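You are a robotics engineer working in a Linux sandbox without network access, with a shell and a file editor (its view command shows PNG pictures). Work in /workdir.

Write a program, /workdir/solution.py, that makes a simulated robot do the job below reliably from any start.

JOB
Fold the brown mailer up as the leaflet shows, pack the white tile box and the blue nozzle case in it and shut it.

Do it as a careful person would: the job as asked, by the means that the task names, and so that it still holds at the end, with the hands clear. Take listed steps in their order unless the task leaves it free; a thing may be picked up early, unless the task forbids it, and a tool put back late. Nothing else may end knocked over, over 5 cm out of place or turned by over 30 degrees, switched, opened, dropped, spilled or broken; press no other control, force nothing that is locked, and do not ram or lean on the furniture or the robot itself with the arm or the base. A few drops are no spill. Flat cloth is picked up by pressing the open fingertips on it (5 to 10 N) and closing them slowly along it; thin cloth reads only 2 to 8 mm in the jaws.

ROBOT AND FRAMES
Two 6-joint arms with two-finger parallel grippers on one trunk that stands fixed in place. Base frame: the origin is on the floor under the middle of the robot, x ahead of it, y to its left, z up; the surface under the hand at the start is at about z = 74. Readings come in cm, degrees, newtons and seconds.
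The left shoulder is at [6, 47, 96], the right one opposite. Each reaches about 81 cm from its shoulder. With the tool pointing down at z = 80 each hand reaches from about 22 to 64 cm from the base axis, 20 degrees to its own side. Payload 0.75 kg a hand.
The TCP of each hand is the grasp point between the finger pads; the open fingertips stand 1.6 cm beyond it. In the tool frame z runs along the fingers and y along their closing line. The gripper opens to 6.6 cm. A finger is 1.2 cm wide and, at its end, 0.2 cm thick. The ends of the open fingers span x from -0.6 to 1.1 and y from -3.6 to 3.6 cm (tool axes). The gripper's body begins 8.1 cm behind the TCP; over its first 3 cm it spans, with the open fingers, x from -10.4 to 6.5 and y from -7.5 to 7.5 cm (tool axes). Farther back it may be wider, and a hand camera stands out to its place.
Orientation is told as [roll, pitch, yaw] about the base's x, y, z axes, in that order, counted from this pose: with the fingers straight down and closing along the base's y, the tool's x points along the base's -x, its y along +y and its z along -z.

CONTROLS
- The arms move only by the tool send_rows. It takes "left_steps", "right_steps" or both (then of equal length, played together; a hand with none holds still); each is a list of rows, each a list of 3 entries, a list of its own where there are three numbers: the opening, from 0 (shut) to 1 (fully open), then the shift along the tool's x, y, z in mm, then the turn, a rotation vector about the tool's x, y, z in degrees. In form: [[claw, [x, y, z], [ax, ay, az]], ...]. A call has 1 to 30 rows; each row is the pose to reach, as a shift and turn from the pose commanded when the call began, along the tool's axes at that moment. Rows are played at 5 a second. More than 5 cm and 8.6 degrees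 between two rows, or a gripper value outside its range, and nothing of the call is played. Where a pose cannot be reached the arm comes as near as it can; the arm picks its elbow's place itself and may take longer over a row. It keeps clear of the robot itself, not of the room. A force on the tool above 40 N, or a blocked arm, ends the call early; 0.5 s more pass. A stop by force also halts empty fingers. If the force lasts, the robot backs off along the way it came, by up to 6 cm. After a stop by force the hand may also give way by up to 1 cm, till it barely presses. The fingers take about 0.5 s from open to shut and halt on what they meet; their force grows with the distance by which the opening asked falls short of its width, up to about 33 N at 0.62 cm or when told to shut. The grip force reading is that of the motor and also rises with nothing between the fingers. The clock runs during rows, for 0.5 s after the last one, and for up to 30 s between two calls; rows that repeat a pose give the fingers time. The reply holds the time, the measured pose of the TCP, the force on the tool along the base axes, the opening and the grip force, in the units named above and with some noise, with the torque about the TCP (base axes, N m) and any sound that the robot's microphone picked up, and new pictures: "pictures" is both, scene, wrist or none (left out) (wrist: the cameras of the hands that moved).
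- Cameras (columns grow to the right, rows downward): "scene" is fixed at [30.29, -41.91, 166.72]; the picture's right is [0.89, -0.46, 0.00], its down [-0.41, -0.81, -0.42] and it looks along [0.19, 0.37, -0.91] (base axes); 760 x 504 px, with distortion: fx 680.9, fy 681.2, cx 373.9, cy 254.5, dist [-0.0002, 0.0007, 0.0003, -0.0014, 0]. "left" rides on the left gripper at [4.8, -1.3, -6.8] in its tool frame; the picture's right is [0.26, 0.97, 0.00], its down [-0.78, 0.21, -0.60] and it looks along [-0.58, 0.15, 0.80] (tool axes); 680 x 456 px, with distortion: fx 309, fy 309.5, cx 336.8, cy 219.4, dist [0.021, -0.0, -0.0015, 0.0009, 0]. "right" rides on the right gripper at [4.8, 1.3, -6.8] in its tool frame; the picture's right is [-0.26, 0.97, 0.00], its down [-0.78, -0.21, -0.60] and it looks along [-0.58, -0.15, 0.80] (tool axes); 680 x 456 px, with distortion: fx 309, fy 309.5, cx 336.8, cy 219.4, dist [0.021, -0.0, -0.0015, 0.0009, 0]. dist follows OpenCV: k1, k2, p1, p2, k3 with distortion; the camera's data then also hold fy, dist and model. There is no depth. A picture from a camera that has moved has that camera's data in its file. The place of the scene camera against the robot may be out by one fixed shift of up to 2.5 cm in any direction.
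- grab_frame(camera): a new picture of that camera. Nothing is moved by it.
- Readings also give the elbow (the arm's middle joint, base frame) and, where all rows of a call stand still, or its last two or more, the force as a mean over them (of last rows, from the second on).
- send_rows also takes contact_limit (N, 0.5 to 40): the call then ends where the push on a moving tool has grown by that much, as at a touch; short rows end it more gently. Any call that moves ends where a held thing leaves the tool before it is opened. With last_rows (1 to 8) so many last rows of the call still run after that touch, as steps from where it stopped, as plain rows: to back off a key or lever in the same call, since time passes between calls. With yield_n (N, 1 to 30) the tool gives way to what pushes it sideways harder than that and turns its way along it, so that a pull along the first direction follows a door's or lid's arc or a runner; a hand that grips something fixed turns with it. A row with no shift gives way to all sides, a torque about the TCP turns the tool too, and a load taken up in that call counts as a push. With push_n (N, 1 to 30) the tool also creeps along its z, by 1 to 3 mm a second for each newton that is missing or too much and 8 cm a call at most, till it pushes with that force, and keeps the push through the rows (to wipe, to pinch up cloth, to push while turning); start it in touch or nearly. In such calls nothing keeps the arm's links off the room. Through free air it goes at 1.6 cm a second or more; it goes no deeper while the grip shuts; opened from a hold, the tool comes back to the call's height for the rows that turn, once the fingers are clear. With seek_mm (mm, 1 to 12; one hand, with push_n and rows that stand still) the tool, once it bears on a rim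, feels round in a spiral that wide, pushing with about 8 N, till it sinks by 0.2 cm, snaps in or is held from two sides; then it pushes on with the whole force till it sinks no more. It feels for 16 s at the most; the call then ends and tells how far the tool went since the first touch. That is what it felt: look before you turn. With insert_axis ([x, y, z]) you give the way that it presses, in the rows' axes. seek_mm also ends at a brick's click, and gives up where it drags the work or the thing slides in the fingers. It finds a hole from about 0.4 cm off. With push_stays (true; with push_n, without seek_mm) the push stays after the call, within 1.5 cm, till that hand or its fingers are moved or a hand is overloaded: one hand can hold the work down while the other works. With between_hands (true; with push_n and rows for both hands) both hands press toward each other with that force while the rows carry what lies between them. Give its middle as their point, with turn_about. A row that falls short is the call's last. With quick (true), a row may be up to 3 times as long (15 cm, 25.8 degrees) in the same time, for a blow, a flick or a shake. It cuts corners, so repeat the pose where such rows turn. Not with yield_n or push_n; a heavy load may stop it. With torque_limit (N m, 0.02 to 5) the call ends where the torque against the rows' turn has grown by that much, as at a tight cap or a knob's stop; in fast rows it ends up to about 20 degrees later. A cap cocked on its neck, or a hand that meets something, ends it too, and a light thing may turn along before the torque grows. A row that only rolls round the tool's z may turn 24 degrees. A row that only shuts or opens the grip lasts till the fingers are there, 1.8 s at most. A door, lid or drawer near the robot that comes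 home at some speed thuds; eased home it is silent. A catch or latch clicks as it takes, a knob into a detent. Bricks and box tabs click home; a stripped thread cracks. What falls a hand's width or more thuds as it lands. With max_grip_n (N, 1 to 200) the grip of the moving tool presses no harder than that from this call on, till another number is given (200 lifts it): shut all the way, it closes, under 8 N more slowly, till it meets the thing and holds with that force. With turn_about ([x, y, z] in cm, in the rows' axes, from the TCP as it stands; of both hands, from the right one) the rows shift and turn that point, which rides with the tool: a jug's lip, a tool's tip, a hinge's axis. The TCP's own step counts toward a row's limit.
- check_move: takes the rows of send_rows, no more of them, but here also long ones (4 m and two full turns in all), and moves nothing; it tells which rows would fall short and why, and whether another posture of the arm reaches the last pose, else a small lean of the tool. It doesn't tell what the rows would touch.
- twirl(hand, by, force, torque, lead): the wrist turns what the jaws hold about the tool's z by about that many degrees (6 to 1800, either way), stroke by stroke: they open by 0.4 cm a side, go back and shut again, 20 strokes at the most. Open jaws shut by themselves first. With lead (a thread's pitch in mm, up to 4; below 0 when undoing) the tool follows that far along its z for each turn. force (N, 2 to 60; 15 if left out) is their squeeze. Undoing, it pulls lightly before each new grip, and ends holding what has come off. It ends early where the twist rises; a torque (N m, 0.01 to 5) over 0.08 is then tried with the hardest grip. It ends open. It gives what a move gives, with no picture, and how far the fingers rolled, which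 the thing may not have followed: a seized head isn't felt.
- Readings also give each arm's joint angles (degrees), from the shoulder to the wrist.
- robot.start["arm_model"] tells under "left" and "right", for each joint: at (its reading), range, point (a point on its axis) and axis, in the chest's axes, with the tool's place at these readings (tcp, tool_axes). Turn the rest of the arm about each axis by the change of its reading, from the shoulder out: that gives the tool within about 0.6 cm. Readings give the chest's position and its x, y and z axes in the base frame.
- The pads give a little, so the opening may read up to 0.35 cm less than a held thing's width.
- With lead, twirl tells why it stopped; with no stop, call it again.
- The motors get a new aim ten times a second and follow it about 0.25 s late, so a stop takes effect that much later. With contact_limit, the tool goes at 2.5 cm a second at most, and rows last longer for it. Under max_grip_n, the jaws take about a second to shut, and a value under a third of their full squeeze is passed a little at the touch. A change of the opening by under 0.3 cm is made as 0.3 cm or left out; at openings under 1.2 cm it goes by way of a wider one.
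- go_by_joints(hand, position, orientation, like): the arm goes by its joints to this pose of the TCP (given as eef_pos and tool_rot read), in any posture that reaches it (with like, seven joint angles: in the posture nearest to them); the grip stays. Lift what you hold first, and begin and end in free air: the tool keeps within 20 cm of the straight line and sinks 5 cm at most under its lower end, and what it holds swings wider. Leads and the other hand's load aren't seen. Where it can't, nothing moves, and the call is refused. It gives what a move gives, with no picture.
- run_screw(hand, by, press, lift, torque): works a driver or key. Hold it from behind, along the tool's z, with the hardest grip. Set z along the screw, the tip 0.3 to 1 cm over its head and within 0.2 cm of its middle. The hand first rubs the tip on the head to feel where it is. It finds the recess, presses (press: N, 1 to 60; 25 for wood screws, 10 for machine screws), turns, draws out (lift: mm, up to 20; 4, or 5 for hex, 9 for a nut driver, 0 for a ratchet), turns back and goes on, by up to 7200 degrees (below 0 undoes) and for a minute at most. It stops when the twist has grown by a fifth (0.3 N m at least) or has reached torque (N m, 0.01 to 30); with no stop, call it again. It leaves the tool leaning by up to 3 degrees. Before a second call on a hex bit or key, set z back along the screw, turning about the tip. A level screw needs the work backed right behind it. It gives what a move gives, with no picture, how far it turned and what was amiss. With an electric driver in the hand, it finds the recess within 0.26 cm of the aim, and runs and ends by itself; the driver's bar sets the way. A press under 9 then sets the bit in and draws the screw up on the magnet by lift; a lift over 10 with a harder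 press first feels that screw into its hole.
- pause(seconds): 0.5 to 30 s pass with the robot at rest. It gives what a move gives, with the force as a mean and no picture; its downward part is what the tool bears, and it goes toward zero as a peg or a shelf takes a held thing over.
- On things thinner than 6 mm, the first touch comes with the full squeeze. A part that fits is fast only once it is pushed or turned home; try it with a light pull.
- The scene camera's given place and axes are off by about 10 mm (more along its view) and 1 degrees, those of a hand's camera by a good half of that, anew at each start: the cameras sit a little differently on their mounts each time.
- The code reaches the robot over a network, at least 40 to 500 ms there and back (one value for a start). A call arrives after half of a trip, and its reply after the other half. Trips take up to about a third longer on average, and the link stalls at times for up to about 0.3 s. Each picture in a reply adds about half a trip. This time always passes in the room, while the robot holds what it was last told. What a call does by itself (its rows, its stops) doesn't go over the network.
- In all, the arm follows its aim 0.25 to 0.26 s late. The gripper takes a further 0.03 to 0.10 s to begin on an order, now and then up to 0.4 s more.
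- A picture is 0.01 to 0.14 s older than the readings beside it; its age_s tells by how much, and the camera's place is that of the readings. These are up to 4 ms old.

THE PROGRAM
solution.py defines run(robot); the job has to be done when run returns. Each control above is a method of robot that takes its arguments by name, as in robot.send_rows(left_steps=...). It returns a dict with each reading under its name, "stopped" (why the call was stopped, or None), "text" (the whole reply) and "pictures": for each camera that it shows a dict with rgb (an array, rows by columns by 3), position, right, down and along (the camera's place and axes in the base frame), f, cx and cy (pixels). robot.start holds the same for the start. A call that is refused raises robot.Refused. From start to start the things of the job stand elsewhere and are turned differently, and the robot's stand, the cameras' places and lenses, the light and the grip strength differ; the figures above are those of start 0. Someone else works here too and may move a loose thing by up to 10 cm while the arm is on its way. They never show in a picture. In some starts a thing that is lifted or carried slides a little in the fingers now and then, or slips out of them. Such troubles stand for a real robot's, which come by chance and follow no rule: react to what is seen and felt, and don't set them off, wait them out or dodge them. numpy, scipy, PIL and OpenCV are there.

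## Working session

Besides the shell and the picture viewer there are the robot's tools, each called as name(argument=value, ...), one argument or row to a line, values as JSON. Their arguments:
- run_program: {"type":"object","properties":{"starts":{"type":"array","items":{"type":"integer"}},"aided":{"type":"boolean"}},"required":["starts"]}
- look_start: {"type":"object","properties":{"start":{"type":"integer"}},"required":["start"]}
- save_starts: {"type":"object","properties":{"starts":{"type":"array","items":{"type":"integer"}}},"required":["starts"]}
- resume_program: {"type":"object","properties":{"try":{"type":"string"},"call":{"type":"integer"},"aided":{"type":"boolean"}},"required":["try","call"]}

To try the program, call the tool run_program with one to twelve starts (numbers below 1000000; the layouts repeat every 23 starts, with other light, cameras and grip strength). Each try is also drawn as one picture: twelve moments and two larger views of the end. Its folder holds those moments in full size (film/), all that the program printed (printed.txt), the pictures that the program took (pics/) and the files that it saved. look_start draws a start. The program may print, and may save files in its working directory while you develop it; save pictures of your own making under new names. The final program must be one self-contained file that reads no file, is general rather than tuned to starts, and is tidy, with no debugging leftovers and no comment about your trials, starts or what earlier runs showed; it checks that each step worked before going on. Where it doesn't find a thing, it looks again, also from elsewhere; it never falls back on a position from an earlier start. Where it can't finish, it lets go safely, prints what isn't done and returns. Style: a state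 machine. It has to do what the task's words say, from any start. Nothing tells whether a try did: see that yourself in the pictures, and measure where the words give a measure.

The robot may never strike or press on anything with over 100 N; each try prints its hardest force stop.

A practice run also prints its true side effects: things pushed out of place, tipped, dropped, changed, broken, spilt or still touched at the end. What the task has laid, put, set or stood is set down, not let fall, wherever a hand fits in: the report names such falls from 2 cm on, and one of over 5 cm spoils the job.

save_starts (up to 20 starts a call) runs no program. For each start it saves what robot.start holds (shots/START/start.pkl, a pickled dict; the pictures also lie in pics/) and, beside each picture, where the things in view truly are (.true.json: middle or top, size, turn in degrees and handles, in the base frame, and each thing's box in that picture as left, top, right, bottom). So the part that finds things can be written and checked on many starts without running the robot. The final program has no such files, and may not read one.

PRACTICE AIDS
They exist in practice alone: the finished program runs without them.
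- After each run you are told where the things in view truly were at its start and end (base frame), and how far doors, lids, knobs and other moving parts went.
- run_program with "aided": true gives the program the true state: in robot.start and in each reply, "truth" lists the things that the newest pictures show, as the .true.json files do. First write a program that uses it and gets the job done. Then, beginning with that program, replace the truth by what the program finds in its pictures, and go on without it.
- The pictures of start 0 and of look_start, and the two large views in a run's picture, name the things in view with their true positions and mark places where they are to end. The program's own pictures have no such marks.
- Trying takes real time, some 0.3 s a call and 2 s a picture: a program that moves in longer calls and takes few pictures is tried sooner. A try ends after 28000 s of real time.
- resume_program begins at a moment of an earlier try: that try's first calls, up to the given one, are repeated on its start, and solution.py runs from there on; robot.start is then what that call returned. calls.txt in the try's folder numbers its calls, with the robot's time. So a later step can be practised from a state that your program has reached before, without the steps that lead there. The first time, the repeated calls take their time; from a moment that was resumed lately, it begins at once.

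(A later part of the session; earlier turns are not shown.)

```bash
cd /workdir && cat dev/steps.py
```

```text
from lab import *
def rise(g,h,d):
    k=g.key(h)._replace(force=ZERO); g.go({h:[k,k._replace(p=k.p+d)]},step=2)
def hold(g,h,x,y,R,grip=0,press=17,up=3):
    z=CARD+max(0,-R[2,0]); g.go({h:[Key(vec(x,y,z+up),R,grip)]},step=3.5); g.go({h:[Key(vec(x,y,z+.9),R,grip),Key(vec(x,y,z),R,grip),Key(vec(x,y,z),R,grip,-press*EZ)]},step=1.2)
def braced(g,h,keys,share=.9):
    k=g.key(OTHER[h]); return {h:keys,OTHER[h]:[k._replace(force=vec(*(-share*a.force[:2]),k.force[2])) for a in keys]}
def need(ok,what):
    if not DRY and not ok: raise Trouble(what)
def pry(g,h,R,t0,top,F=7,T=2.5):
    s=SIDE[h]; hinge=vec(-4.64,4.8*s,0); L=6.06; c=min(1.3,L*sin(t0)*1.3)
    d=lambda t: vec(-cos(t),0,sin(t)); f=lambda t: -F*np.interp(t,(15,60),(1,.45))*d(t)+T*min(1,(t-t0)/10)*d(t+90)
    def at(t,dx=0,dz=0,f=ZERO,grip=1):
        k=finger_key(hinge+L*d(t)+c*R[:,2]+vec(-dx,0,dz),R,grip,-EX,f); k.p[2]=max(k.p[2],finger_key(vec(0,0,dz),R,grip,-EX).p[2]); return k
    down=-2*EZ*(t0<10); dz=-.15*(t0<10)
    g.go({h:[at(t0,.8,2.5),at(t0,.6,.8)]},step=2)
    seq=[at(t0,.55,z) for z in(.4,.1,dz)]+[at(t0,v,dz,down) for v in(.4,.2,0)]+[at(t0,0,dz,down+f(t0)*k) for k in(.25,.5,.75,1,1)]
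    ts=t0+np.degrees(np.r_[np.arange(0,1.1,.15),np.arange(1.3,9,.3)]/L); ts=ts[ts<=top]
    g.go(braced(g,h,seq+[at(t,f=f(t),grip=np.interp(t,(50,85),(1,.5))) for t in ts])); g.show('pried',h,A={'front':top}); t=ts[-1]
    if top<80: g.go(braced(g,h,[at(t,f=f(t)*.5),at(t),at(t,.5),at(t,1.2)])); g.show('off',h,A={'front':9}); g.true_frame()
def drag(g,goal):
    R={h:aim(h,0,70,180) for h in SIDE}; at=lambda h,z,f=ZERO: Key(vec(0,11.5*SIDE[h],z),R[h],0,f)
    g.travel({h:[at(h,5)] for h in SIDE}); g.go({h:[at(h,1.2),at(h,CARD),at(h,CARD,-6*EZ)] for h in SIDE},step=1.2); g.show('down',*SIDE)
    W=g.axes.T@rot([0,0,goal[2]]); t=g.axes.T@(vec(*goal[:2],74)-g.origin)
    g.go({h:[Key(W@at(h,CARD).p+t,W@R[h],0,-6*EZ+2*unit(W@at(h,CARD).p+t-at(h,CARD).p))] for h in SIDE},step=.6,dwell=1); g.show('drag',*SIDE)
    g.go({h:[g.key(h)._replace(force=ZERO),g.key(h)._replace(force=ZERO,p=g.key(h).p+4*EZ)] for h in SIDE},step=2)
    g.origin,g.axes=vec(*goal[:2],74),rot([0,0,goal[2]]); g.true_frame(); g.show('dragged')
def wall_key(h,angle=90,grip=0,press=0,r=3.7,roll=0,y=4.8):
    s=SIDE[h]; Q=rot([0,angle-90,0]); W=rot([-s*roll,0,0]); c=vec(0,8.33*s,0)
    return Key(c+W@(vec(-4.64,y*s,.14)+Q@(r*EZ)-c),W@rot([0,max(angle,83)-90,0])@aim(h,0,70,180),grip,-press*EZ)
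def front_up(g,h):
    o=OTHER[h]; s=SIDE[h]; R=rot([0,-10,0])@aim(h,0,70,180)
    g.travel({o:[Key(vec(.8,-.5*s,4),aim(o,0,65,180),0)],h:[Key(vec(-7.5,8*s,5),R,1)]}); hold(g,o,.8,-.5*s,aim(o,0,65,180),up=2); g.show('held',o); g.true_frame()
    for k in range(4):
        t0=max(0,g.A.get('front',0)); pry(g,h,R,t0,85 if t0>4 else 30)
        if t0>4: break
    g.go(braced(g,h,[wall_key(h,86,.3,r=4.2),wall_key(h,88,.2)]),step=.4); g.show('up',h,A={'front':88})
    g.go({h:[wall_key(h,88)]},dwell=3,max_grip_n=25); g.show('pinched',h); need(g.arms[h].width>.1,'pinch'); g.go({h:[wall_key(h,90,press=10)]}); rise(g,o,vec(0,-5*s,7)); g.show('alone',h); g.true_frame()
def wing_key(h,th,lam,ph,grip,force=ZERO,y=8.2,x=13.8):
    Q,t=fold({'back':th,'lid':lam-th,h+' wing':ph})[h+' wing']; s=SIDE[h]
    return Key(Q@vec(x,s*y,.14)+t,tool(-s*Q[:,1],-Q[:,0]),grip,force)
def wing_grip(g,h,th,lam,ph):
    Q,t=fold({'back':th,'lid':lam-th,h+' wing':ph})[h+' wing']; p=Q.T@(g.at(h)-t); return dict(x=p[0],y=p[1]*SIDE[h])
def follow(g,h,path,marks,limit=4,A=None,brace=True,tries=3):
    push=0
    for u in marks:
        k=path(u); t=unit(path(u+.5).p-path(u-.5).p)
        for _ in range(tries):
            keys=[k._replace(force=k.force+push*t)]; g.go(braced(g,h,keys) if brace else {h:keys},step=.6); behind=g.lag(h)@t
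            g.show(f'follow {u} {push:.1f}',h,A=A and A(u)); push=np.clip(push+1.2*behind,-2,limit)
            if behind<.7: break
    return behind<1
def under_wing(g,h):
    o=OTHER[h]; s=SIDE[h]; R=wing_key(h,0,0,42,0).R; low=lambda y,z: finger_key(vec(15,s*y,z),R,.5,-EZ)
    g.travel({h:[low(14.5,5),low(14,.7)]}); g.go({o:[wall_key(o),wall_key(o,roll=10)]},turn=3); g.show('tilt',o,h)
    g.go({h:[low(10.3,.7)]}); g.go({o:[wall_key(o),wall_key(o,press=14)]},turn=3); g.show('under',o,h); g.true_frame()
def back_up(g,h):
    o=OTHER[h]; s=SIDE[h]
    g.go({o:[wall_key(o,100,press=6),wall_key(o,130,press=6)]},dwell=1); g.show('over',o,A={'front':130}); g.go({o:[wall_key(o,90,press=4),wall_key(o,72),wall_key(o,72,.35)]},dwell=1); g.show('back',o,A={'front':69})
    R=rot([0,-10,0])@aim(o,0,68,180); g.go({o:[wall_key(o,72,.35,r=8),Key(vec(-3,0,8),R,0)]},step=2); g.true_frame(); hold(g,o,-1.8,1.5*s,R,up=4); g.show('held',o); g.true_frame()
    g.go({h:[wing_key(h,3,3,38,.4)]}); g.go({h:[wing_key(h,3,3,38,0)]},dwell=2,max_grip_n=33); g.show('wing',h,A={'back':3,h+' wing':38}); need(g.arms[h].width>.1,'wing')
    at=wing_grip(g,h,1,3,38); print(at); lam=lambda t: np.interp(t,(0,25,45,70,135),(0,24,34,36,42)); ph=lambda t: np.interp(t,(6,45,122),(38,30,26))
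    def path(t):
        f=-np.interp(t,(6,30),(0,2.5))*vec(cos(t),0,sin(t))+np.interp(t,(3,15,40,65,135),(0,2,2.5,3.8,3.8))*vec(-sin(t),0,cos(t))
        return wing_key(h,t,lam(t),ph(t),0,f,**at)
    follow(g,h,path,(18,35,50,65,82,99,115,130),A=lambda t:{'back':t,'lid':lam(t)-t,h+' wing':ph(t)}); g.pic('scene')
    g.go(braced(g,h,[wing_key(h,100,38,25,0,-2*EZ,**at),wing_key(h,72,30,25,0,**at),wing_key(h,72,30,25,.4,**at)]),step=1); g.go({h:[wing_key(h,72,30,25,.4,y=14)]},step=2); g.show('let go',h,A={'back':64,'lid':-40,h+' wing':15}); need(g.A['back']>50,'back')
    rise(g,o,7*EZ); g.true_frame()
def grab_wall(g,h):
    a=np.clip(g.A['front'],70,90); g.travel({h:[wall_key(h,a,.5,r=9)]}); g.go({h:[wall_key(h,a,.5),wall_key(h,a,.2)]},step=1.5); g.go({h:[wall_key(h,a)]},dwell=3,max_grip_n=25)
    g.go({h:[wall_key(h,a,press=4),wall_key(h,press=10)]}); g.show('took',h,A={'front':90}); need(g.arms[h].width>.1,'pinch'); g.true_frame()
def leave_wall(g,o):
    g.go({o:[wall_key(o),wall_key(o,90,.4)]},dwell=2); g.go({o:[wall_key(o,90,.4,r=8.5),wall_key(o,90,.4,r=10,y=12)]},step=2); g.show('left it',o); g.true_frame()
def back_ear(g,h):
    s=SIDE[h]; R=aim(h,0,45,-90); th=g.A['back']; up=max(th+5,80)
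    def ear(ph,t,r=3,off=0,N=0):
        p,n=spot({'back':t,h+' back ear':ph},h+' back ear',7.9,(8+r)*s,-.1-off); return Key(p-n*.45-.45*R[:,0],R,0,n*N)
    k=ear(-5,th,off=.7); g.travel({h:[k._replace(p=k.p-4*R[:,2])]}); g.go({h:[k]},step=1.5); g.show('ear0',h)
    g.go({h:[ear(20,up,N=1),ear(50,up,N=1.2),ear(90,up,2.7,N=1.2),ear(130,up-5,3.2,N=1.2)]}); g.show('ear',h,A={h+' back ear':130,'back':up-5})
    k=ear(70,th,off=1.5); g.go({h:[ear(95,th,2.8),k,k._replace(p=k.p-3*R[:,2])]},step=1.5); g.show('ear off',h,A={h+' back ear':65,'back':th}); need(g.A[h+' back ear']>35,'ear')
def front_ear(g,h):
    s=SIDE[h]; R=rot([0,8,0])@aim(h,0,72,-90)
    def ear(ph,off=0,dz=0):
        p,n=spot({'front':90,h+' front ear':ph},h+' front ear',-8.4,11*s,-.1-off); return Key(p-n*.55-.45*R[:,0]+dz*EZ,R,0)
    g.travel({h:[ear(-5,.8,4.5)]}); g.go({h:[ear(-5,.8)]},step=2); g.show('ear0',h)
    g.go({h:[ear(a) for a in range(10,171,20)]},step=.7); g.show('ear',h,A={h+' front ear':165})
    g.go({h:[ear(150),ear(130),ear(130,0,4.5)]},step=1.5); g.show('ear off',h,A={h+' front ear':81}); need(g.A[h+' front ear']>65,'ear')
def roll(g,h):
    s=SIDE[h]; o=OTHER[h]
    def key(O,P,I,el,grip,a):
        p,n=spot({h+' outer':O,h+' top':P,h+' inner':I},h+' inner',0,s*(15.1+a),-.1); return finger_key(p,aim(h,0,el,-90),grip,vec(0,-s*sin(el),cos(el)))
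    R=aim(h,0,45,-90); low=lambda y,z: Key(vec(.45,s*y,z),R,0)
    g.travel({h:[low(23,7)]}); g.go({h:[low(23,.7)]},step=2); g.go({o:[wall_key(o),wall_key(o,roll=8)]},turn=3); g.show('tilt',o,h)
    g.go({h:[low(19.2,.7)]}); g.go({o:[wall_key(o),wall_key(o,87,press=12)]},turn=3); g.show('under',o,h); g.true_frame(); need(sum(g.A.get(h+k,0) for k in(' outer',' top',' inner'))>4,'under')
    for a in((25,15,0,45,0,3.5),(55,18,0,45,0,3),(90,20,5,45,0,2.5),(90,20,5,45,.85,2.5),(90,50,10,50,.9,2.5),(90,85,10,58,.85,2.8),(90,90,40,68,.7,3.5),(90,80,80,75,.4,3.6)):
        g.go({h:[key(*a)],o:[wall_key(o,87 if a[0]<90 else 90,press=12)]},step=.6); g.show(f'roll {a[:3]}',h,A=dict(zip((h+' outer',h+' top',h+' inner'),a),**{h+' back ear':90}))
    latch(g,h)
def latch(g,h):
    s=SIDE[h]; n=g.clicks; key=lambda el,grip=0: Key(vec(.45,s*(7.6+.3*(el>85)),2.9),aim(h,0,el,-90),grip)
    def to(el,grip=0): g.go({h:[key(el,grip)]},turn=3,dwell=1,max_grip_n=25); g.show(f'el {el}',h)
    to(88)
    for k in range(3):
        if g.clicks>n: break
        if g.arms[h].width<1.15: to(88,.3); to(78,.33); to(78)
        else: to(80); to(72)
        to(84); to(93)
        if DRY: break
    g.go({h:[Key(vec(.45,s*8,2.9),aim(h,0,90,-90),.45)]},dwell=2); rise(g,h,6*EZ); g.show('up',h); g.true_frame(); g.pic('scene'); need(g.A[h+' outer']>80,'latch')
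def detent(g,h):
    s=SIDE[h]; o=OTHER[h]; th=g.A['back']; lam=th+g.A['lid']; w=g.A[h+' wing']+5
    g.travel({h:[Key(vec(3,15*s,13),aim(h,0,60,-90),.6),wing_key(h,th,lam,w,.6,y=14,x=14.5)]})
    g.go({h:[wing_key(h,th,lam,w,.6,x=14.5),wing_key(h,th,lam,w,.2,x=14.5)]},step=1.5); g.go({h:[wing_key(h,th,lam,w,0,x=14.5)]},dwell=2,max_grip_n=30); g.show('wing',h)
    at=wing_grip(g,h,th,lam,w); g.go({o:[wall_key(o,press=15)]})
    for a,N in((th+6,1),(70,2),(76,2.5),(82,3),(88,3.5),(92,4),(92,6),(92,8),(92,11)):
        g.go(braced(g,h,[wing_key(h,a,20,w,0,vec(-N,0,-.2*N),**at)]),step=.4,dwell=1); g.show(f'push {a} {N}',h,o,A={'back':a,'lid':20-a})
        if g.A['back']>88: break
    g.go(braced(g,h,[wing_key(h,90,20,w,0,**at),wing_key(h,88,45,w,0,**at),wing_key(h,88,45,w,.4,**at)])); g.go({h:[wing_key(h,88,45,w,.4,y=14)]},step=2); g.show('pushed',h); g.pic('scene'); g.true_frame(); need(g.A['back']>78,'detent')
def seat(g,h):
    s=SIDE[h]; R=aim(h,0,86,180); k=lambda z,f=ZERO: Key(vec(0,s*7.85,z)-.45*R[:,0],R,0,f)
    g.travel({h:[k(12)]}); g.go({h:[k(7.2)]},step=2); g.settle(h); g.go({h:[k(6.35),k(6.35,-14*EZ)]},dwell=1); g.show('seat',h); rise(g,h,5*EZ); g.show('seated',h)
def away(g,*hands):
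    g.travel({h:[Key(vec(0,20*SIDE[h],19),aim(h,0,70,-90),1)] for h in hands})
def pack(g,h,name,y):
    R0=rot([0,-10,0])@tool(-EZ,-EX); k=lambda p,a,z,grip,f=ZERO: Key(p*[1,1,0]+z*EZ-.45*(rot([0,0,a])@R0)[:,0],rot([0,0,a])@R0,grip,f)
    def where():
        t=g.truth().get(name) if not DRY else None; t=t or dict(centre=[42,24*SIDE[h],74.8],yaw=-66)
        p=g.axes.T@(vec(*t['centre'][:2],74)-g.origin); a=t['yaw']-np.degrees(np.arctan2(g.axes[1,0],g.axes[0,0])); return p,(a+90+40*SIDE[h])%180-90-40*SIDE[h]
    p,a=where(); g.travel({h:[k(p,a,14,1)]}); g.go({h:[k(p,a,6,1)]},step=2.5); g.pic(h); p,a=where(); g.go({h:[k(p,a,4,1)]},step=2.5); g.settle(h); p,a=where()
    g.go({h:[k(p,a,3,1),k(p,a,.4,1)]},step=1); g.go({h:[k(p,a,.4,0)]},dwell=2,max_grip_n=12); g.show('grasp',h); need(g.arms[h].width>3,'grasp')
    q=vec(.4,y,0); g.go({h:[k(p,a,14,0),k(vec(0,16*SIDE[h],0),0,14,0),k(q,0,12,0),k(q,0,8,0)]},step=2.5); g.settle(h); g.show('over',h); g.go({h:[k(q,0,2,0)]},step=1.5); g.go({h:[k(q,0,.65,0)]},step=.5,dwell=1); g.show('down',h)
    w=(g.arms[h].width+.7)/6.6 if not DRY else .8; g.go({h:[k(q,0,.65,w)]},dwell=2); g.go({h:[k(q,0,12,w)]},step=2); away(g,h); g.pic('scene'); g.show('packed',h); print(g.truth().get(name)); g.true_frame()
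def bend_wing(g,h):
    B=g.A['back']; lam=B+g.A['lid']; w=g.A.get(h+' wing',0); s=SIDE[h]
    def k(lam,ph,grip=0,back=0):
        Q,t=fold({'back':B,'lid':lam-B,h+' wing':ph})[h+' wing']; R=tool(-Q[:,0]*cos(28)-s*Q[:,1]*sin(28),s*Q[:,1])
        return Key(Q@vec(15.8,s*9.9,.14)+t-.45*R[:,0]-back*R[:,2],R,grip)
    a=k(lam,w,.5,4); g.travel({h:[a._replace(p=a.p+3*EZ+3*s*EY),a]}); g.go({h:[k(lam,w,.5),k(lam,w,.2)]},step=1.5); g.go({h:[k(lam,w)]},dwell=2,max_grip_n=33); g.show('wing held',h); need(g.arms[h].width>.1,'wing')
    g.go({h:[k(np.interp(a,(w,100),(lam,68)),a) for a in(30,50,70,90,105,120)]},dwell=1); g.show('wing bent',h,A={h+' wing':118,'lid':68-B}); g.go({h:[k(62,90),k(54,60),k(54,60,.3)]}); g.go({h:[k(54,60,.3,4.5)]},step=2); g.show('wing left',h,A={h+' wing':58,'lid':54-B})
def lid_frame(g,L=None):
    return fold({'back':g.A['back'],'lid':g.A['lid'] if L is None else L})['lid']
def fold_wing(g,h):
    s=SIDE[h]; Q,t=lid_frame(g); R=tool(-s*Q[:,1],-Q[:,0])
    def k(y,front,rear): return Key(Q@vec(15.9,s*y,(front+rear)/2)+t-.45*R[:,0],R,(front-rear)/6.6)
    arc=lambda a,rear,r=3.6: k(7.2+r*cos(a),r*sin(a)+.3,rear)
    a=k(14,3.4,-1.2); g.travel({h:[a._replace(p=a.p+4*EZ+2*s*EY),a]}); g.go({h:[k(9.5,3.4,-1.2)]},step=1.5,max_grip_n=20); g.show('behind',h)
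    g.go({h:[arc(75,-1.1),arc(95,-1),arc(115,-.5),arc(135,-.1),arc(155,0)]}); g.show('wing 155',h,A={h+' wing':150})
    g.go({h:[k(3.6,.28,.28)]},dwell=2); g.show('wing flat',h,A={h+' wing':175})
    g.go({h:[arc(150,-.5),arc(120,-.9),arc(90,-1),k(12,3.9,-1)]},step=1.2); g.show('wing out',h,A={h+' wing':93}); g.go({h:[k(16,3.9,-1)._replace(p=k(16,3.9,-1).p+4*EZ)]},step=3)
def tuck_key(h,B,L,T,grip=0,force=ZERO,x=22.6,y=5.2):
    Q,t=fold({'back':B,'lid':L,'tuck':T})['tuck']; s=SIDE[h]; R=tool(-s*Q[:,1],Q[:,0])
    return Key(Q@vec(x,s*y,.14)+t-.45*R[:,0],R,grip,force)
def fold_tuck(g,h):
    B,L=g.A['back'],g.A['lid']
    g.travel({h:[tuck_key(h,B,L,0,.5,y=12)]}); g.go({h:[tuck_key(h,B,L,0,.5),tuck_key(h,B,L,0,.2)]},step=1.5); g.go({h:[tuck_key(h,B,L,0)]},dwell=2,max_grip_n=25); g.show('tuck',h); need(g.arms[h].width>.1,'tuck')
    g.go({h:[tuck_key(h,B,-40,T) for T in(20,40,60,85)]},dwell=1); g.show('tuck 85',h,A={'tuck':85,'lid':-40})
def carry(g,h):
    for L,T,F in((-20,85,2),(0,85,3),(15,80,3),(28,75,2.5),(36,75,2),(42,85,2)):
        g.go({h:[tuck_key(h,90,L,T,0,-F*EZ)]}); g.show(f'carry {L} {T}',h,A={'lid':L,'tuck':T})
    g.true_frame()
def corner(o,L,T,gap=0,F=0,dt=3.3,dl=3.9,tilt=None):
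    A={'back':90,'lid':L,'tuck':T}; a=spot(A,'tuck',19.7+dt,0,0)[0]; b=spot(A,'lid',19.7-dl,0,0)[0]; c=b-a
    R=rot([0,-np.degrees(np.arctan2(c[2],c[0])),0])@aim(o,0,85,180); return Key((a+b)/2-.45*R[:,0],R,min(1,(norm(c)+gap)/6.6),-F*EZ)
def shut(g,h):
    o=OTHER[h]; k=corner(o,45,78,1)
    g.travel({o:[k._replace(p=k.p+8*EZ)]}); g.go({o:[k._replace(p=k.p+1.5*EZ)]},step=2); g.settle(o); g.go({o:[k]}); g.go({o:[corner(o,45,80,0,1)]},dwell=2,max_grip_n=20); g.show('on corner',o,h,A={'lid':45,'tuck':80})
    g.go({h:[tuck_key(h,90,45,78),tuck_key(h,90,45,78,.12)]},dwell=1); g.show('opened',o,h); g.go({h:[tuck_key(h,90,45,78,.12,y=10)]},step=1); g.show('let go',o,h); g.true_frame(); g.pic('scene')
    for L,T in((46,92),(48,104),(50,113),(56,113),(63,112)):
        g.go({o:[corner(o,L,T,0,1.5,dl=3.9+.04*(L-45))]},step=.4,turn=3,dwell=1); g.show(f'corner {L} {T}',o,A={'lid':L,'tuck':T})
    g.true_frame(); R=rot([0,-10,0])@aim(o,0,85,180); press=lambda L,F,a=15.2: finger_key(spot({'back':90,'lid':L},'lid',a,0,0)[0],R,1,EX,-F*EZ)
    g.go({o:[press(63,2)]},step=.4,dwell=1); g.show('open',o)
    for L,F in((72,3),(81,4),(90,5),(91,9)): g.go({o:[press(L,F)]},step=.4,dwell=1); g.show(f'press {L}',o,A={'lid':L,'tuck':90})
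    rise(g,o,6*EZ); g.show('lifted',o); away(g,h,o); g.pic('scene'); g.show('end')
```

```bash
cd /workdir && cat dev/lab.py dev/dry.py dev/geo.py dev/last.sh dev/l2.sh dev/mont.py; cat solution.py
```

```text
"""development harness round the program in src/"""
import sys,os,glob,pickle,builtins,copy,types
import numpy as np
np.set_printoptions(precision=2,suppress=True,linewidth=170)
sys.path.insert(0,'/workdir/dev')
for _f in sorted(glob.glob('/workdir/src/*.py')): exec(compile(open(_f).read(),_f,'exec'),globals())
import geo
_out=None
def print(*a):
    global _out
    if DRY: return builtins.print(*a)
    _out=_out or open('out.txt','w'); builtins.print(*a,file=_out,flush=True)
DRY=False
SHORT={'front':'F','back':'B','lid':'L','tuck':'T'}
for _s in SIDE:
    for _n,_k in(('front ear','FE'),('back ear','BE'),('wing','W'),('outer','O'),('top','P'),('inner','I')): SHORT[f'{_s} {_n}']=_s[0]+_k
TRUE={'front wall':'front','back wall':'back','lid':'lid','tuck flap':'tuck'}
for _s in SIDE:
    for _n,_k in(('front ear','front ear'),('back ear','back ear'),('lid wing','wing'),('outer wall','outer'),('wall top','top'),('inner wall','inner')): TRUE[f'{_s} {_n}']=f'{_s} {_k}'
class Fake:
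    def __init__(s,start): s.start=start
class LabRig(Rig):
    def __init__(s,robot):
        s.n=0; s.clicks=0; s.log=[]; s.A={}; s.last=robot.start; s.worst={}; super().__init__(robot)
    def state(s): return pickle.dumps({k:({h:a.__dict__ for h,a in v.items()} if k=='arms' else v) for k,v in s.__dict__.items() if k not in('robot','log','last')})
    def load(s,st):
        d=pickle.loads(st)
        for h,a in d.pop('arms').items(): s.arms[h].__dict__.update(a)
        s.__dict__.update(d)
    def call(s,control,**k):
        if DRY:
            for a in s.arms.values(): a.measured=a.goal.copy(); a.width=a.grip*6.6
            s.n+=1; s.t=getattr(s,'t',0)+.8+.2*len(k.get('left_steps') or k.get('right_steps') or []); return {'stopped':None,'text':''}
        r=super().call(control,**k); s.n+=1; s.last={**s.last,**r}
        ex=[l for l in r.get('text','').split('\n') if l and not l.startswith(('time','left_','right_','chest','left joints','right joints','stops so far'))]
        s.clicks+='click' in r.get('text','')
        if ex and control!='grab_frame': print('  !!',s.n,ex)
        for t in r.get('truth',[]):
            n=t['name'].replace('brown mailer ','')
            if 'now' in t: s.A[TRUE.get(n,n)]=t['now']
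        s.log.append({'n':s.n,'r':r,'S':s.state()}); return r
    def play(s,plan,**k):
        if DRY and (sys._getframe(1).f_code.co_name=='travel'):
            a={SHORT[k]:v for k,v in s.A.items()}; worst={}; ap=99
            for i in range(len(next(iter(plan.values())))):
                K={h:(*s.local(*s.arms[h].tip(plan[h][i][0])),plan[h][i][1]) if h in plan else s.key(h)[:3] for h in SIDE}; ap=min(ap,geo.apart(K['left'],K['right']))
                for h in plan:
                    for n,v in geo.clear(*K[h],h,a,1.0).items(): worst[h[0]+':'+n]=min(v,worst.get(h[0]+':'+n,9))
            if worst or ap<2.5: print('   PATH in',sys._getframe(2).f_code.co_name,'apart',ap,geo.fmt(worst))
        return super().play(plan,**k)
    def save(s):
        if not DRY: pickle.dump(s.log,open('log.pkl','wb'))
    def truth(s): return {t['name']:t for t in s.last.get('truth',[])}
    def true_frame(s):
        t=s.truth().get('brown mailer')
        if t and not DRY: s.origin=vec(*t['centre'][:2],74); s.axes=rot([0,0,t['yaw']+90])
    def pic(s,*cams):
        for c in cams: DRY or s.call('grab_frame',camera=c)
    def show(s,tag='',*hands,A=None):
        if DRY:
            if A: s.A.update(A)
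            a={SHORT[k]:v for k,v in s.A.items()}; K={h:s.key(h) for h in SIDE}; o=f'{tag} t={s.t:.0f} apart={geo.apart(K["left"][:3],K["right"][:3])}'
            for h in hands: o+=f' | {h[0]} {K[h].p.round(1)} q{s.arms[h].goal.round(0).astype(int)} '+geo.fmt(geo.clear(*K[h][:3],h,a,.6))
            return print(o)
        o=f"#{s.n} {tag} t={s.last.get('time')}"; m=s.truth().get('brown mailer')
        for h in hands: o+=f" |{h[0]}{s.at(h).round(1)} d{-s.lag(h).round(1)} F{(s.axes.T@s.last[h+'_contact_force']).round(0).astype(int)} w{s.last[h+'_gripper_width']}"
        if m: o+=f" |box{m['centre'][:2]} {m['yaw']+90:.0f}"+(f" t{m['tilt']}" if m['tilt'] else '')
        seen={TRUE.get(n.replace('brown mailer ','')) for n in s.truth()}
        print(o,' '.join(f"{SHORT.get(k,k)}={v:.0f}{'' if k in seen else '?'}" for k,v in s.A.items() if abs(v)>1.5))
def resume(robot,run,call):
    log={l.get('n',i):l for i,l in enumerate(pickle.load(open(f'/workdir/runs/{run}/log.pkl','rb')))}
    if DRY: robot=Fake(pickle.load(open(f'/workdir/shots/{run.split("start")[1]}/start.pkl','rb')))
    g=LabRig(robot)
    if 'S' in log[call]: g.load(log[call]['S'])
    else:
        import bot
        for h,H in pickle.loads(log[call]['H']).items(): g.arms[h].__dict__.update(errors=H.x,goal=H.q,command=H.cmd,lagging=H.dir,sag=H.bias,force=H.F,grip=H.g,measured=H.qm)
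    g.n=call; g.last={**g.last,**log[call]['r']}
    if DRY:
        t=g.truth().get('brown mailer'); g.t=0
        if t: g.origin=vec(*t['centre'][:2],74); g.axes=rot([0,0,t['yaw']+90])
    return g
import sys; sys.path.insert(0,'/workdir/dev'); sys.path.insert(0,'/workdir')
import os; os.chdir('/tmp')
import lab; lab.DRY=True
import solution; solution.run(None)
import numpy as np, cv2, pickle
from kin import *
np.set_printoptions(precision=2,suppress=True,linewidth=170)
def cs(a): return np.cos(np.radians(a)),np.sin(np.radians(a))
def arc(cx,cy,r,a0,a1,n): return [(cx+r*np.cos(a),cy+r*np.sin(a)) for a in np.radians(np.linspace(a0,a1,n))]
def rect(x0,x1,y0,y1): return [(x0,y0),(x1,y0),(x1,y1),(x0,y1)]
def sym(h): return h+[(x,-y) for x,y in h[::-1]]
PAN={'base':(None,None,None,rect(-4.64,4.64,-8.33,8.33)),
 'F':('base',(-4.64,0),(-1,0),sym(arc(-10.7,0,1.1,15,90,4)+[(-10.7,8),(-4.64,8)])),
 'B':('base',(4.64,0),(1,0),rect(4.64,10.75,-8,8)),
 'L':('B',(10.75,0),(1,0),rect(10.75,19.7,-7.2,7.2)),
 'T':('L',(19.7,0),(1,0),sym([(19.7,6.7)]+arc(22.9,4.4,2.3,90,0,5)))}
for n,s in(('l',1),('r',-1)):
    m=lambda P,sx=1:[(sx*x,s*y) for x,y in P]
    ear=[(4.95,8),(10.55,8),(10.45,9.7),(8.9,12.2),(5.3,12.2),(4.95,11.9)]
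    PAN[n+'FE']=('F',(0,8*s),(0,s),m(ear,-1)); PAN[n+'BE']=('B',(0,8*s),(0,s),m(ear))
    PAN[n+'W']=('L',(0,7.2*s),(0,s),m([(10.95,7.2),(11.6,9.2),(13,11),(14.9,12.3),(17.2,12.3),(19.1,7.2)]))
    PAN[n+'O']=('base',(0,8.33*s),(0,s),m(rect(-4.78,4.78,8.33,14.43)))
    PAN[n+'P']=(n+'O',(0,14.43*s),(0,s),m(rect(-4.38,4.38,14.43,15.1)))
    PAN[n+'I']=(n+'P',(0,15.1*s),(0,s),m([(-4.35,15.1),(4.35,15.1),(4.05,21.05),(-4.05,21.05)]))
def frames(A):
    T={}
    for n,(par,pt,d,_) in PAN.items():
        if par is None: T[n]=(np.eye(3),np.zeros(3)); continue
        R,t=T[par]; Q=rod(np.array([d[1],-d[0],0.]),np.radians(A.get(n,0))); p=np.array([*pt,.14]); T[n]=(R@Q,t+R@(p-Q@p))
    return T
def on(A,n,x,y,z=.14): R,t=frames(A)[n]; return R@[x,y,z]+t
DT={}
for n,v in PAN.items():
    im=np.full((700,700),255,np.uint8); cv2.fillPoly(im,[np.round((np.array(v[3])+35)*10).astype(np.int32)],0); DT[n]=cv2.distanceTransform(im,cv2.DIST_L2,5)/10
def blk(x0,x1,y0,y1,b0,b1,d=.6):
    g=[np.linspace(a,b,max(2,int(abs(b-a)/d)+1)) for a,b in((x0,x1),(y0,y1),(-b0,-b1))]; P=np.stack(np.meshgrid(*g,indexing='ij'),-1)
    k=np.ones(P.shape[:3],bool); k[1:-1,1:-1,1:-1]=0; return P[k]
def fing():
    o=[]
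    for b in np.arange(0,9.7,.35):
        u=min(b/7,1); o.append(blk(-.1-2.7*u,1+1.3*u,0,.25+2.45*u,b,b+.01,.4))
    return np.vstack(o)
FG=fing()
def parts(g,hand):
    w=3.3*g; cy=-1.3 if hand=='left' else 1.3; f=FG+[0,w,0]; near=FG[:,2]>-1.3
    P={'tip+':f[near],'tip-':f[near]*[1,-1,1],'f+':f[~near],'f-':f[~near]*[1,-1,1],'rail':blk(-3.3,3.3,-7.6,7.6,9.7,12.3),'cam':blk(3.5,6.3,cy-1.4,cy+1.4,7.8,10.5),
       'mount':blk(-10.6,-4,-2.2,2.2,11,15.5),'body':blk(-3.3,3.3,-3.5,3.5,12.3,24,1.)}
    return P
def cloud(p,R,g,hand): return {k:v@R.T+p for k,v in parts(g,hand).items()}
def clear(p,R,g,hand,A,lim=1.0):
    T=frames(A); out={}
    for k,P in cloud(p,R,g,hand).items():
        if P[:,2].min()<lim and k[:3]!='tip': out[k+'/table']=round(P[:,2].min(),1)
        for n,(Q,t) in T.items():
            if n=='base' or (abs(Q[2,2]-1)<1e-6 and abs(t[2])<1e-6): continue
            U=(P-t)@Q; ij=np.clip(np.round((U[:,:2]+35)*10).astype(int),0,699); d=DT[n][ij[:,1],ij[:,0]]; dz=U[:,2]-.14
            D=np.hypot(d,np.maximum(np.abs(dz)-.14,0)); m=D.min()
            if m<lim:
                z=dz[d==0]
                if len(z) and z.min()<.14 and z.max()>-.14: m=-min(z.max()+.14,.14-z.min())
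                out[k+'/'+n]=round(m,1)
    return out
def apart(a,b):
    from scipy.spatial import cKDTree
    P=np.vstack(list(cloud(*a,'left').values())); Q=np.vstack(list(cloud(*b,'right').values())); return round(cKDTree(P).query(Q)[0].min(),1)
def tool(z,x):
    z=unit(z); x=np.array(x,float); x=unit(x-z*(x@z)); return np.stack([x,np.cross(z,x),z],1)
_s=pickle.load(open('/workdir/shots/11/start.pkl','rb')); CH={h:Chain(_s['arm_model'][h]) for h in('left','right')}
def joints(h,p,R,q0=None,c=(32,0,74)):
    P=np.array(c)+p-1.6*R[:,2]
    if q0 is not None: return CH[h].ik(P,R,q0)
    best=None
    for j4 in(0,70,-70):
        for j7 in(0,110,-110):
            r=CH[h].ik(P,R,[45,30,100,j4,50,j7]); k=r[1]+r[2]+(r[0][4]<0)*.5
            if best is None or k<best[0]-1e-2: best=(k,r)
    return best[1]
def aim(az,el,roll,sy):
    """az: 0 = straight from own side, + = from the lid's side; roll 0 = camera below; + turns the camera toward +X"""
    ca,sa=cs(az); ce,se=cs(el); b=np.array([sa*ce,sy*ca*ce,se]); x0=np.array([sa*se,sy*ca*se,-ce]); t=np.array([ca,-sy*sa,0]); c,s=cs(roll)
    return tool(-b,c*x0+s*t)
def fmt(d): return ' '.join(f'{k}={v}' for k,v in d.items())
def fingerpose(p,R,g,side):
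    y=R[:,1]*np.sign(R[:,1]@side); return np.array(p,float)-y*3.3*g-R[:,0]*.45
#!/bin/bash
date +%T; n=$(ls /workdir/runs | tail -1 | cut -c1-3)
for d in /workdir/runs/${n}_*; do echo $d; cut -c1-${1:-220} $d/out.txt; grep -A14 Traceback $d/printed.txt; done; true
/workdir/dev/last.sh 400 | sed -E 's/ [lr](O|I|FE|BE|P)=[0-9-]+\??//g' | cut -c1-${1:-190}
import sys,glob,cv2,numpy as np,os
a=sys.argv[1:]; d=sorted(glob.glob('/workdir/runs/*/'))[-1]
if a and os.path.isdir('/workdir/runs/'+a[0]): d='/workdir/runs/'+a.pop(0)+'/'
pat=a[0] if a else '*'; lo=int(a[1]) if len(a)>1 else 1; hi=int(a[2]) if len(a)>2 else 9999; W=int(a[3]) if len(a)>3 else 3
f=[x for x in sorted(glob.glob(d+f'pics/*{pat}.png')) if lo<=int(os.path.basename(x)[:3])<=hi]; w=1500//W; h=w*2//3; ims=[]
for x in f:
    im=cv2.imread(x)
    if 'scene' not in x: im=cv2.rotate(im,cv2.ROTATE_180)
    elif os.environ.get('CROP'): x0,y0,cw=map(int,os.environ['CROP'].split(',')); im=im[y0:y0+cw*2//3,x0:x0+cw]
    im=cv2.resize(im,(w,h),interpolation=cv2.INTER_AREA if im.shape[1]>w else cv2.INTER_CUBIC); cv2.putText(im,os.path.basename(x)[:-4],(4,16),0,.5,(0,0,255),1); ims.append(im)
while len(ims)%W: ims.append(ims[0]*0)
cv2.imwrite('/tmp/a.png',np.vstack([np.hstack(ims[i:i+W]) for i in range(0,len(ims),W)]))
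import sys; sys.path.insert(0,'/workdir/dev')
from steps import *
def run(robot):
    g=resume(robot,'043_start11',174); g.true_frame()
    try: body(g)
    except Trouble as e: print('TROUBLE',e); g.pic('scene')
    finally: g.save()
def body(g):
    bend_wing(g,'right'); fold_wing(g,'right'); need(g.A['right wing']>85,'wing'); leave_wall(g,'left'); grab_wall(g,'right'); bend_wing(g,'left'); fold_wing(g,'left'); fold_tuck(g,'left'); leave_wall(g,'right'); away(g,'right')
    carry(g,'left'); shut(g,'left')
```

```bash
cd /workdir && cat runs/044_start11/out.txt | cut -c1-260; ls runs/044_start11 runs/044_start11/pics start0/pics
```

```text
#177 wing held t=379.2 |r[ 8.2 -9.4  9.7] d[-0.1  0.1 -0.4] F[10  4  0] w0.2 |box[35.6, -1.0] 3 lO=90 rO=90 lP=88 rP=87 lI=91 rI=92? rFE=89? lFE=89? lBE=89 rBE=89 F=89 B=89 L=-43 lW=17?
#178 wing bent t=384.9 |r[ 4.7 -5.9 11.7] d[-0.1  0.2 -0.1] F[-14 -17  -2] w0.2 |box[35.7, -0.9] 3 t2 lO=90 rO=90? lP=88 rP=87 lI=91 rI=92 rFE=89? lFE=89? lBE=89 rBE=89 F=90 B=90 L=-24 lW=17? rW=120
#180 wing left t=389.8 |r[ 7.1 -9.5 15.7] d[ 0.1 -0.  -0.2] F[ 2  3 -6] w1.99 |box[35.6, -0.9] 3 t1 lO=90 rO=90? lP=88 rP=87 lI=91 rI=92 rFE=89? lFE=89? lBE=89 rBE=89? F=90 B=90 L=-40 lW=17 rW=62
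#182 behind t=395.7 |r[ 7.4 -9.1 11.1] d[-0.1  0.4 -0.1] F[-8 -3  6] w4.56 |box[35.6, -0.9] 3 lO=90 rO=90 lP=88 rP=87 lI=91 rI=92 rFE=89? lFE=89? lBE=89 rBE=89 F=90 B=90 L=-40 lW=17? rW=64
#183 wing 155 t=398.6 |r[ 8.2 -4.6 11.2] d[ 0.6 -0.6  0.2] F[-8 -7  5] w1.64 |box[35.7, -0.8] 4 lO=90 rO=90? lP=88 rP=87 lI=91 rI=92 rFE=89? lFE=89? lBE=89 rBE=89 F=90 B=90 L=-40 lW=17? rW=152
#184 wing flat t=400.9 |r[ 8.8 -4.1 10.7] d[ 0.7 -0.5  0.1] F[-7 -8  6] w0.59 |box[35.9, -0.7] 5 lO=90 rO=90? lP=88 rP=87 lI=91 rI=92 rFE=89? lFE=89? lBE=89 rBE=89 F=90 B=90 L=-41 lW=17? rW=172
#185 wing out t=403.6 |r[  7.3 -11.9  11.4] d[0.1 0.1 0. ] F[ 9  3 -9] w4.95 |box[35.8, -0.7] 4 lO=90 rO=90 lP=88 rP=87 lI=91 rI=92 rFE=89? lFE=89? lBE=89 rBE=89 F=90 B=90 L=-41? lW=17 rW=93
#188 left it t=409.4 |l[-4.5 12.1 10.2] d[0.2 0.1 0. ] F[ 7 -9 -3] w2.69 |box[35.7, -0.8] 3 lO=90 rO=90 lP=88 rP=87 lI=91 rI=92 rFE=89? lFE=89? lBE=89 rBE=89 F=90 B=90? L=-44 lW=17 rW=93
#192 took t=422.4 |r[-4.7 -4.9  3.8] d[-0.1 -0.1 -0. ] F[-1 -1 12] w0.2 |box[35.6, -0.8] 3 lO=90 rO=90 lP=88 rP=87 lI=91 rI=92 rFE=89? lFE=89? lBE=89 rBE=89 F=90 B=90 L=-44? lW=17 rW=93
#195 wing held t=432.6 |l[ 7.5  9.7 10.1] d[-0.2  0.3 -0.5] F[-2  2  3] w0.2 |box[35.6, -0.8] 3 lO=90 rO=90 lP=88 rP=87 lI=91 rI=92 rFE=89? lFE=89? lBE=89 rBE=89 F=90 B=90 L=-45 lW=18 rW=93?
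#196 wing bent t=438.0 |l[ 5.   6.4 11.5] d[ 0.3  0.3 -0.3] F[-12  19  -4] w0.2 |box[35.4, -0.6] 5 lO=90? rO=90 lP=88 rP=87 lI=91 rI=92 rFE=89? lFE=89? lBE=89 rBE=89 F=89 B=87 L=-26 lW=118 rW=93?
#198 wing left t=442.9 |l[ 7.1  9.6 15.7] d[ 0.2  0.2 -0.3] F[ 1 -1 -6] w1.99 |box[35.6, -0.8] 3 lO=90? rO=90 lP=88 rP=87 lI=91 rI=92 rFE=89? lFE=89? lBE=89? rBE=89 F=90 B=89 L=-42 lW=61 rW=92
#200 behind t=449.2 |l[ 7.6  9.3 11.2] d[-0.2 -0.2  0.2] F[-6  5  5] w4.6 |box[35.6, -0.8] 3 lO=90 rO=90 lP=88 rP=87 lI=91 rI=92 rFE=89? lFE=89? lBE=89 rBE=89 F=90 B=89 L=-42 lW=64 rW=92?
#201 wing 155 t=452.2 |l[ 8.5  4.3 11. ] d[0.5 0.4 0. ] F[-8  8  6] w1.79 |box[35.8, -0.9] 2 lO=90? rO=90 lP=88 rP=87 lI=91 rI=92 rFE=89? lFE=89? lBE=89 rBE=89 F=90 B=90 L=-43 lW=151 rW=92?
#202 wing flat t=453.9 |l[ 8.9  4.  10.6] d[0.5 0.4 0.1] F[-7  8  8] w0.59 |box[35.8, -1.0] 2 lO=90? rO=90 lP=88 rP=87 lI=91 rI=92 rFE=89? lFE=89? lBE=89 rBE=89 F=90 B=90 L=-43 lW=172 rW=92?
#203 wing out t=456.6 |l[ 7.3 12.  11.3] d[-0.2 -0.   0.1] F[  8  -3 -10] w4.91 |box[35.8, -1.0] 2 lO=90 rO=90 lP=88 rP=87 lI=91 rI=92 rFE=89? lFE=89? lBE=89 rBE=89 F=90 B=90 L=-43? lW=92 rW=92
#207 tuck t=468.4 |l[12.4  5.1 14.4] d[-0.2 -0.1  0.1] F[-6  5  5] w0.2 |box[35.8, -1.0] 2 lO=90? rO=90 lP=88 rP=87 lI=91 rI=92 rFE=89? lFE=89? lBE=89? rBE=89 F=90 B=90 L=-41 lW=92 T=-3 rW=92
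#208 tuck 85 t=472.8 |l[ 8.6  5.3 15.1] d[0.  0.1 0.3] F[ 9 -3 -5] w0.2 |box[35.7, -1.0] 2 lO=90? rO=90 lP=88 rP=87 lI=91? rI=92 rFE=89? lFE=89? lBE=89 rBE=89 F=90 B=90 L=-34 lW=92 T=78 rW=92
#210 left it t=477.3 |r[ -4.4 -11.9  10.1] d[ 0.2  0.1 -0.1] F[ 9  8 -3] w2.69 |box[35.8, -1.0] 2 lO=90? rO=90 lP=88 rP=87 lI=91 rI=92 rFE=89? lFE=89? lBE=89 rBE=89 F=90? B=90 L=-34 lW=92 T=78 rW=92
#212 carry -20 85 t=482.6 |l[ 5.5  5.5 15.7] d[-0.   0.3 -0. ] F[ 7 -3 -7] w0.2 |box[35.7, -1.1] 1 lO=90 rO=90? lP=88 rP=87 lI=91 rI=92? rFE=89? lFE=89? lBE=89 rBE=89 F=90 B=90 L=-18 lW=92 T=82 rW=92
#213 carry 0 85 t=484.6 |l[ 2.   5.3 15.3] d[-0.2  0.1 -0.1] F[ 6 -3 -2] w0.2 |box[35.8, -1.3] 1 lO=90 rO=90? lP=88 rP=87 lI=91 rI=92 rFE=89? lFE=89? lBE=89 rBE=89? F=90 B=91 L=4 lW=92 T=81 rW=92
#214 carry 15 80 t=486.3 |l[-0.7  5.2 14.3] d[-0.6 -0.  -0.4] F[ 6 -4 -5] w0.2 |box[36.0, -1.4] 0 lO=90 rO=90? lP=88 rP=87 lI=91 rI=92 rFE=89? lFE=89? lBE=89 rBE=89? F=90 B=91 L=23 lW=92 T=70 rW=92
#215 carry 28 75 t=488.0 |l[-2.3  5.2 13. ] d[-0.4  0.  -0.6] F[ 5 -1  5] w0.2 |box[36.0, -1.4] 0 lO=90 rO=90? lP=88 rP=87 lI=91 rI=92 rFE=89? lFE=89? lBE=89 rBE=89? F=90 B=91 L=36 lW=92 T=66 rW=92
#216 carry 36 75 t=489.4 |l[-3.2  5.2 12.2] d[-0.3  0.  -0.4] F[ 2 -1  5] w0.2 |box[36.0, -1.4] 0 t1 lO=90 rO=90? lP=88 rP=87 lI=91 rI=92 rFE=89? lFE=89? lBE=89 rBE=89? F=90 B=91 L=42 lW=92 T=66 rW=92
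#217 carry 42 85 t=490.9 |l[-3.9  5.2 11. ] d[-0.5  0.  -0.4] F[-1  2  6] w0.2 |box[36.1, -1.5] 0 t3 lO=90 rO=90? lP=88 rP=87 lI=91 rI=92 rFE=89? lFE=89? lBE=89 rBE=89? F=90 B=91 L=48 lW=92 T=74 rW=92
#224 on corner t=503.4 |r[-1.8 -0.3 10. ] d[-0.1  0.2 -0.3] F[ 8 14  2] w5.73 |l[-4.3  5.7 10.8] d[-0.5  0.1 -0.6] F[0 0 1] w0.2 |box[36.0, -1.1] 1 t1 lO=90 rO=90? lP=88 rP=87 lI=91 rI=92 rFE=89? lFE=89? lBE=89 rBE=89? F=90 B=91 L=51 lW=92 T=73 rW=92
#225 opened t=504.9 |r[-1.7 -0.3 10. ] d[-0.1  0.1 -0.3] F[ 8 11  1] w5.73 |l[-3.8  5.1 11.1] d[-0.  -0.1 -0.2] F[-6  4  5] w0.78 |box[36.4, -1.4] 1 lO=90 rO=90? lP=88 rP=87 lI=91 rI=92 rFE=89? lFE=89? lBE=89 rBE=89? F=90 B=91 L=52 lW=92 T=64 rW=92
#226 let go t=506.9 |r[-2.  -0.2 10. ] d[-0.3  0.3 -0.3] F[ 7 10  0] w5.73 |l[-3.8  9.8 11.3] d[-0.  -0.2  0. ] F[  6  -4 -10] w0.78 |box[36.3, -1.1] 3 lO=90 rO=90? lP=88 rP=87 lI=91 rI=92 rFE=89? lFE=89? lBE=89 rBE=89? F=90 B=91 L=53 lW=92 T=61 rW=92
#228 corner 46 92 t=509.8 |r[-1.8 -0.3  9.6] d[-0.3  0.1 -0.3] F[12 16 -1] w5.15 |box[37.3, -1.0] 3 lO=90 rO=90? lP=88 rP=87 lI=91 rI=92 rFE=89? lFE=89? lBE=89 rBE=89? F=90 B=91 L=57 lW=92 T=60 rW=92
#229 corner 48 104 t=511.5 |r[-1.8 -0.4  9.1] d[-0.5  0.1 -0.4] F[11 15 -2] w4.88 |box[37.8, -1.0] 4 lO=90 rO=90 lP=88 rP=87 lI=91 rI=92 rFE=89? lFE=89? lBE=89? rBE=89? F=90 B=91 L=62 lW=92 T=60 rW=92
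#230 corner 50 113 t=513.0 |r[-1.6 -0.4  8.8] d[-0.4  0.1 -0.4] F[ 8 14 -2] w4.37 |box[38.3, -0.9] 4 lO=90 rO=90 lP=88 rP=87 lI=91 rI=92 rFE=89? lFE=89? lBE=89? rBE=89? F=90 B=91 L=65 lW=92 T=60 rW=92
#231 corner 56 113 t=514.6 |r[-1.7 -0.4  8.1] d[-0.4  0.  -0.3] F[ 8 13 -2] w4.37 |box[38.3, -0.9] 4 lO=90 rO=90 lP=88 rP=87 lI=91 rI=92 rFE=89? lFE=89? lBE=89? rBE=89? F=90 B=91 L=70 lW=92 T=58 rW=92
#232 corner 63 112 t=516.3 |r[-1.8 -0.4  7.4] d[-0.4  0.  -0.3] F[ 6 13 -2] w4.68 |box[38.4, -0.9] 4 lO=90 rO=90 lP=88 rP=87 lI=91 rI=92 rFE=89? lFE=89? lBE=89? rBE=89? F=90 B=91 L=74 lW=92 T=57 rW=92
#233 open t=518.0 |r[-2.7 -0.4  7.5] d[-0.2  0.  -0.3] F[ -9 -12   2] w6.59 |box[39.4, -0.8] 5 lO=90 rO=90 lP=88 rP=87 lI=91 rI=92 rFE=89? lFE=89? lBE=89? rBE=89? F=90 B=91 L=70 lW=92 T=55 rW=92
#234 press 72 t=519.5 |r[-2.9 -0.5  6.8] d[-0.1 -0.  -0.3] F[ 0 -1  4] w6.59 |box[39.4, -0.9] 5 lO=90 rO=90 lP=88 rP=87 lI=91 rI=92 rFE=89? lFE=89? lBE=89? rBE=89? F=90 B=91 L=77 lW=92 T=47 rW=92
#235 press 81 t=521.0 |r[-3.1 -0.6  6.2] d[-0.1 -0.1 -0.3] F[3 2 6] w6.59 |box[39.3, -1.0] 5 lO=90 rO=90 lP=88 rP=87 lI=91 rI=92 rFE=89? lFE=89? lBE=89? rBE=89? F=90 B=91 L=84 lW=92 T=47 rW=92
#236 press 90 t=522.6 |r[-3.1 -0.6  6. ] d[-0.  -0.1  0.2] F[-4 -4 13] w6.55 |box[39.3, -1.0] 5 lO=90 rO=90 lP=88 rP=87 lI=91 rI=92 rFE=89? lFE=89? lBE=89? rBE=89? F=90 B=91 L=86 lW=92 T=38 rW=92
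#237 press 91 t=523.9 |r[-3.1 -0.5  5.9] d[-0.  -0.1  0.2] F[ 0  0 19] w6.59 |box[39.3, -1.0] 5 lO=90 rO=90 lP=88 rP=87 lI=91 rI=92 rFE=89? lFE=89? lBE=89? rBE=89? F=90 B=91 L=86 lW=92 T=34 rW=92
#238 lifted t=525.9 |r[-3.2 -0.1 11.5] d[-0.1  0.3 -0.2] F[ 0  2 -7] w6.55 |box[39.3, -1.0] 5 lO=90 rO=90? lP=88 rP=87 lI=91 rI=92 rFE=89? lFE=89? lBE=89 rBE=89? F=90 B=91 L=54 lW=92 T=42 rW=92
#240 end t=530.1 |box[39.3, -1.0] 5 lO=90 rO=90 lP=88 rP=87 lI=91 rI=92 rFE=89? lFE=89? lBE=89 rBE=89 F=90? B=91? L=47 lW=92 T=42 rW=92
runs/044_start11:
calls.txt
film
film.png
log.pkl
out.txt
pics
printed.txt
solution.py

runs/044_start11/pics:
282_scene.json
282_scene.png
295_scene.json
295_scene.png

start0/pics:
000_left.json
000_left.png
000_right.json
000_right.png
000_scene.json
000_scene.png
```

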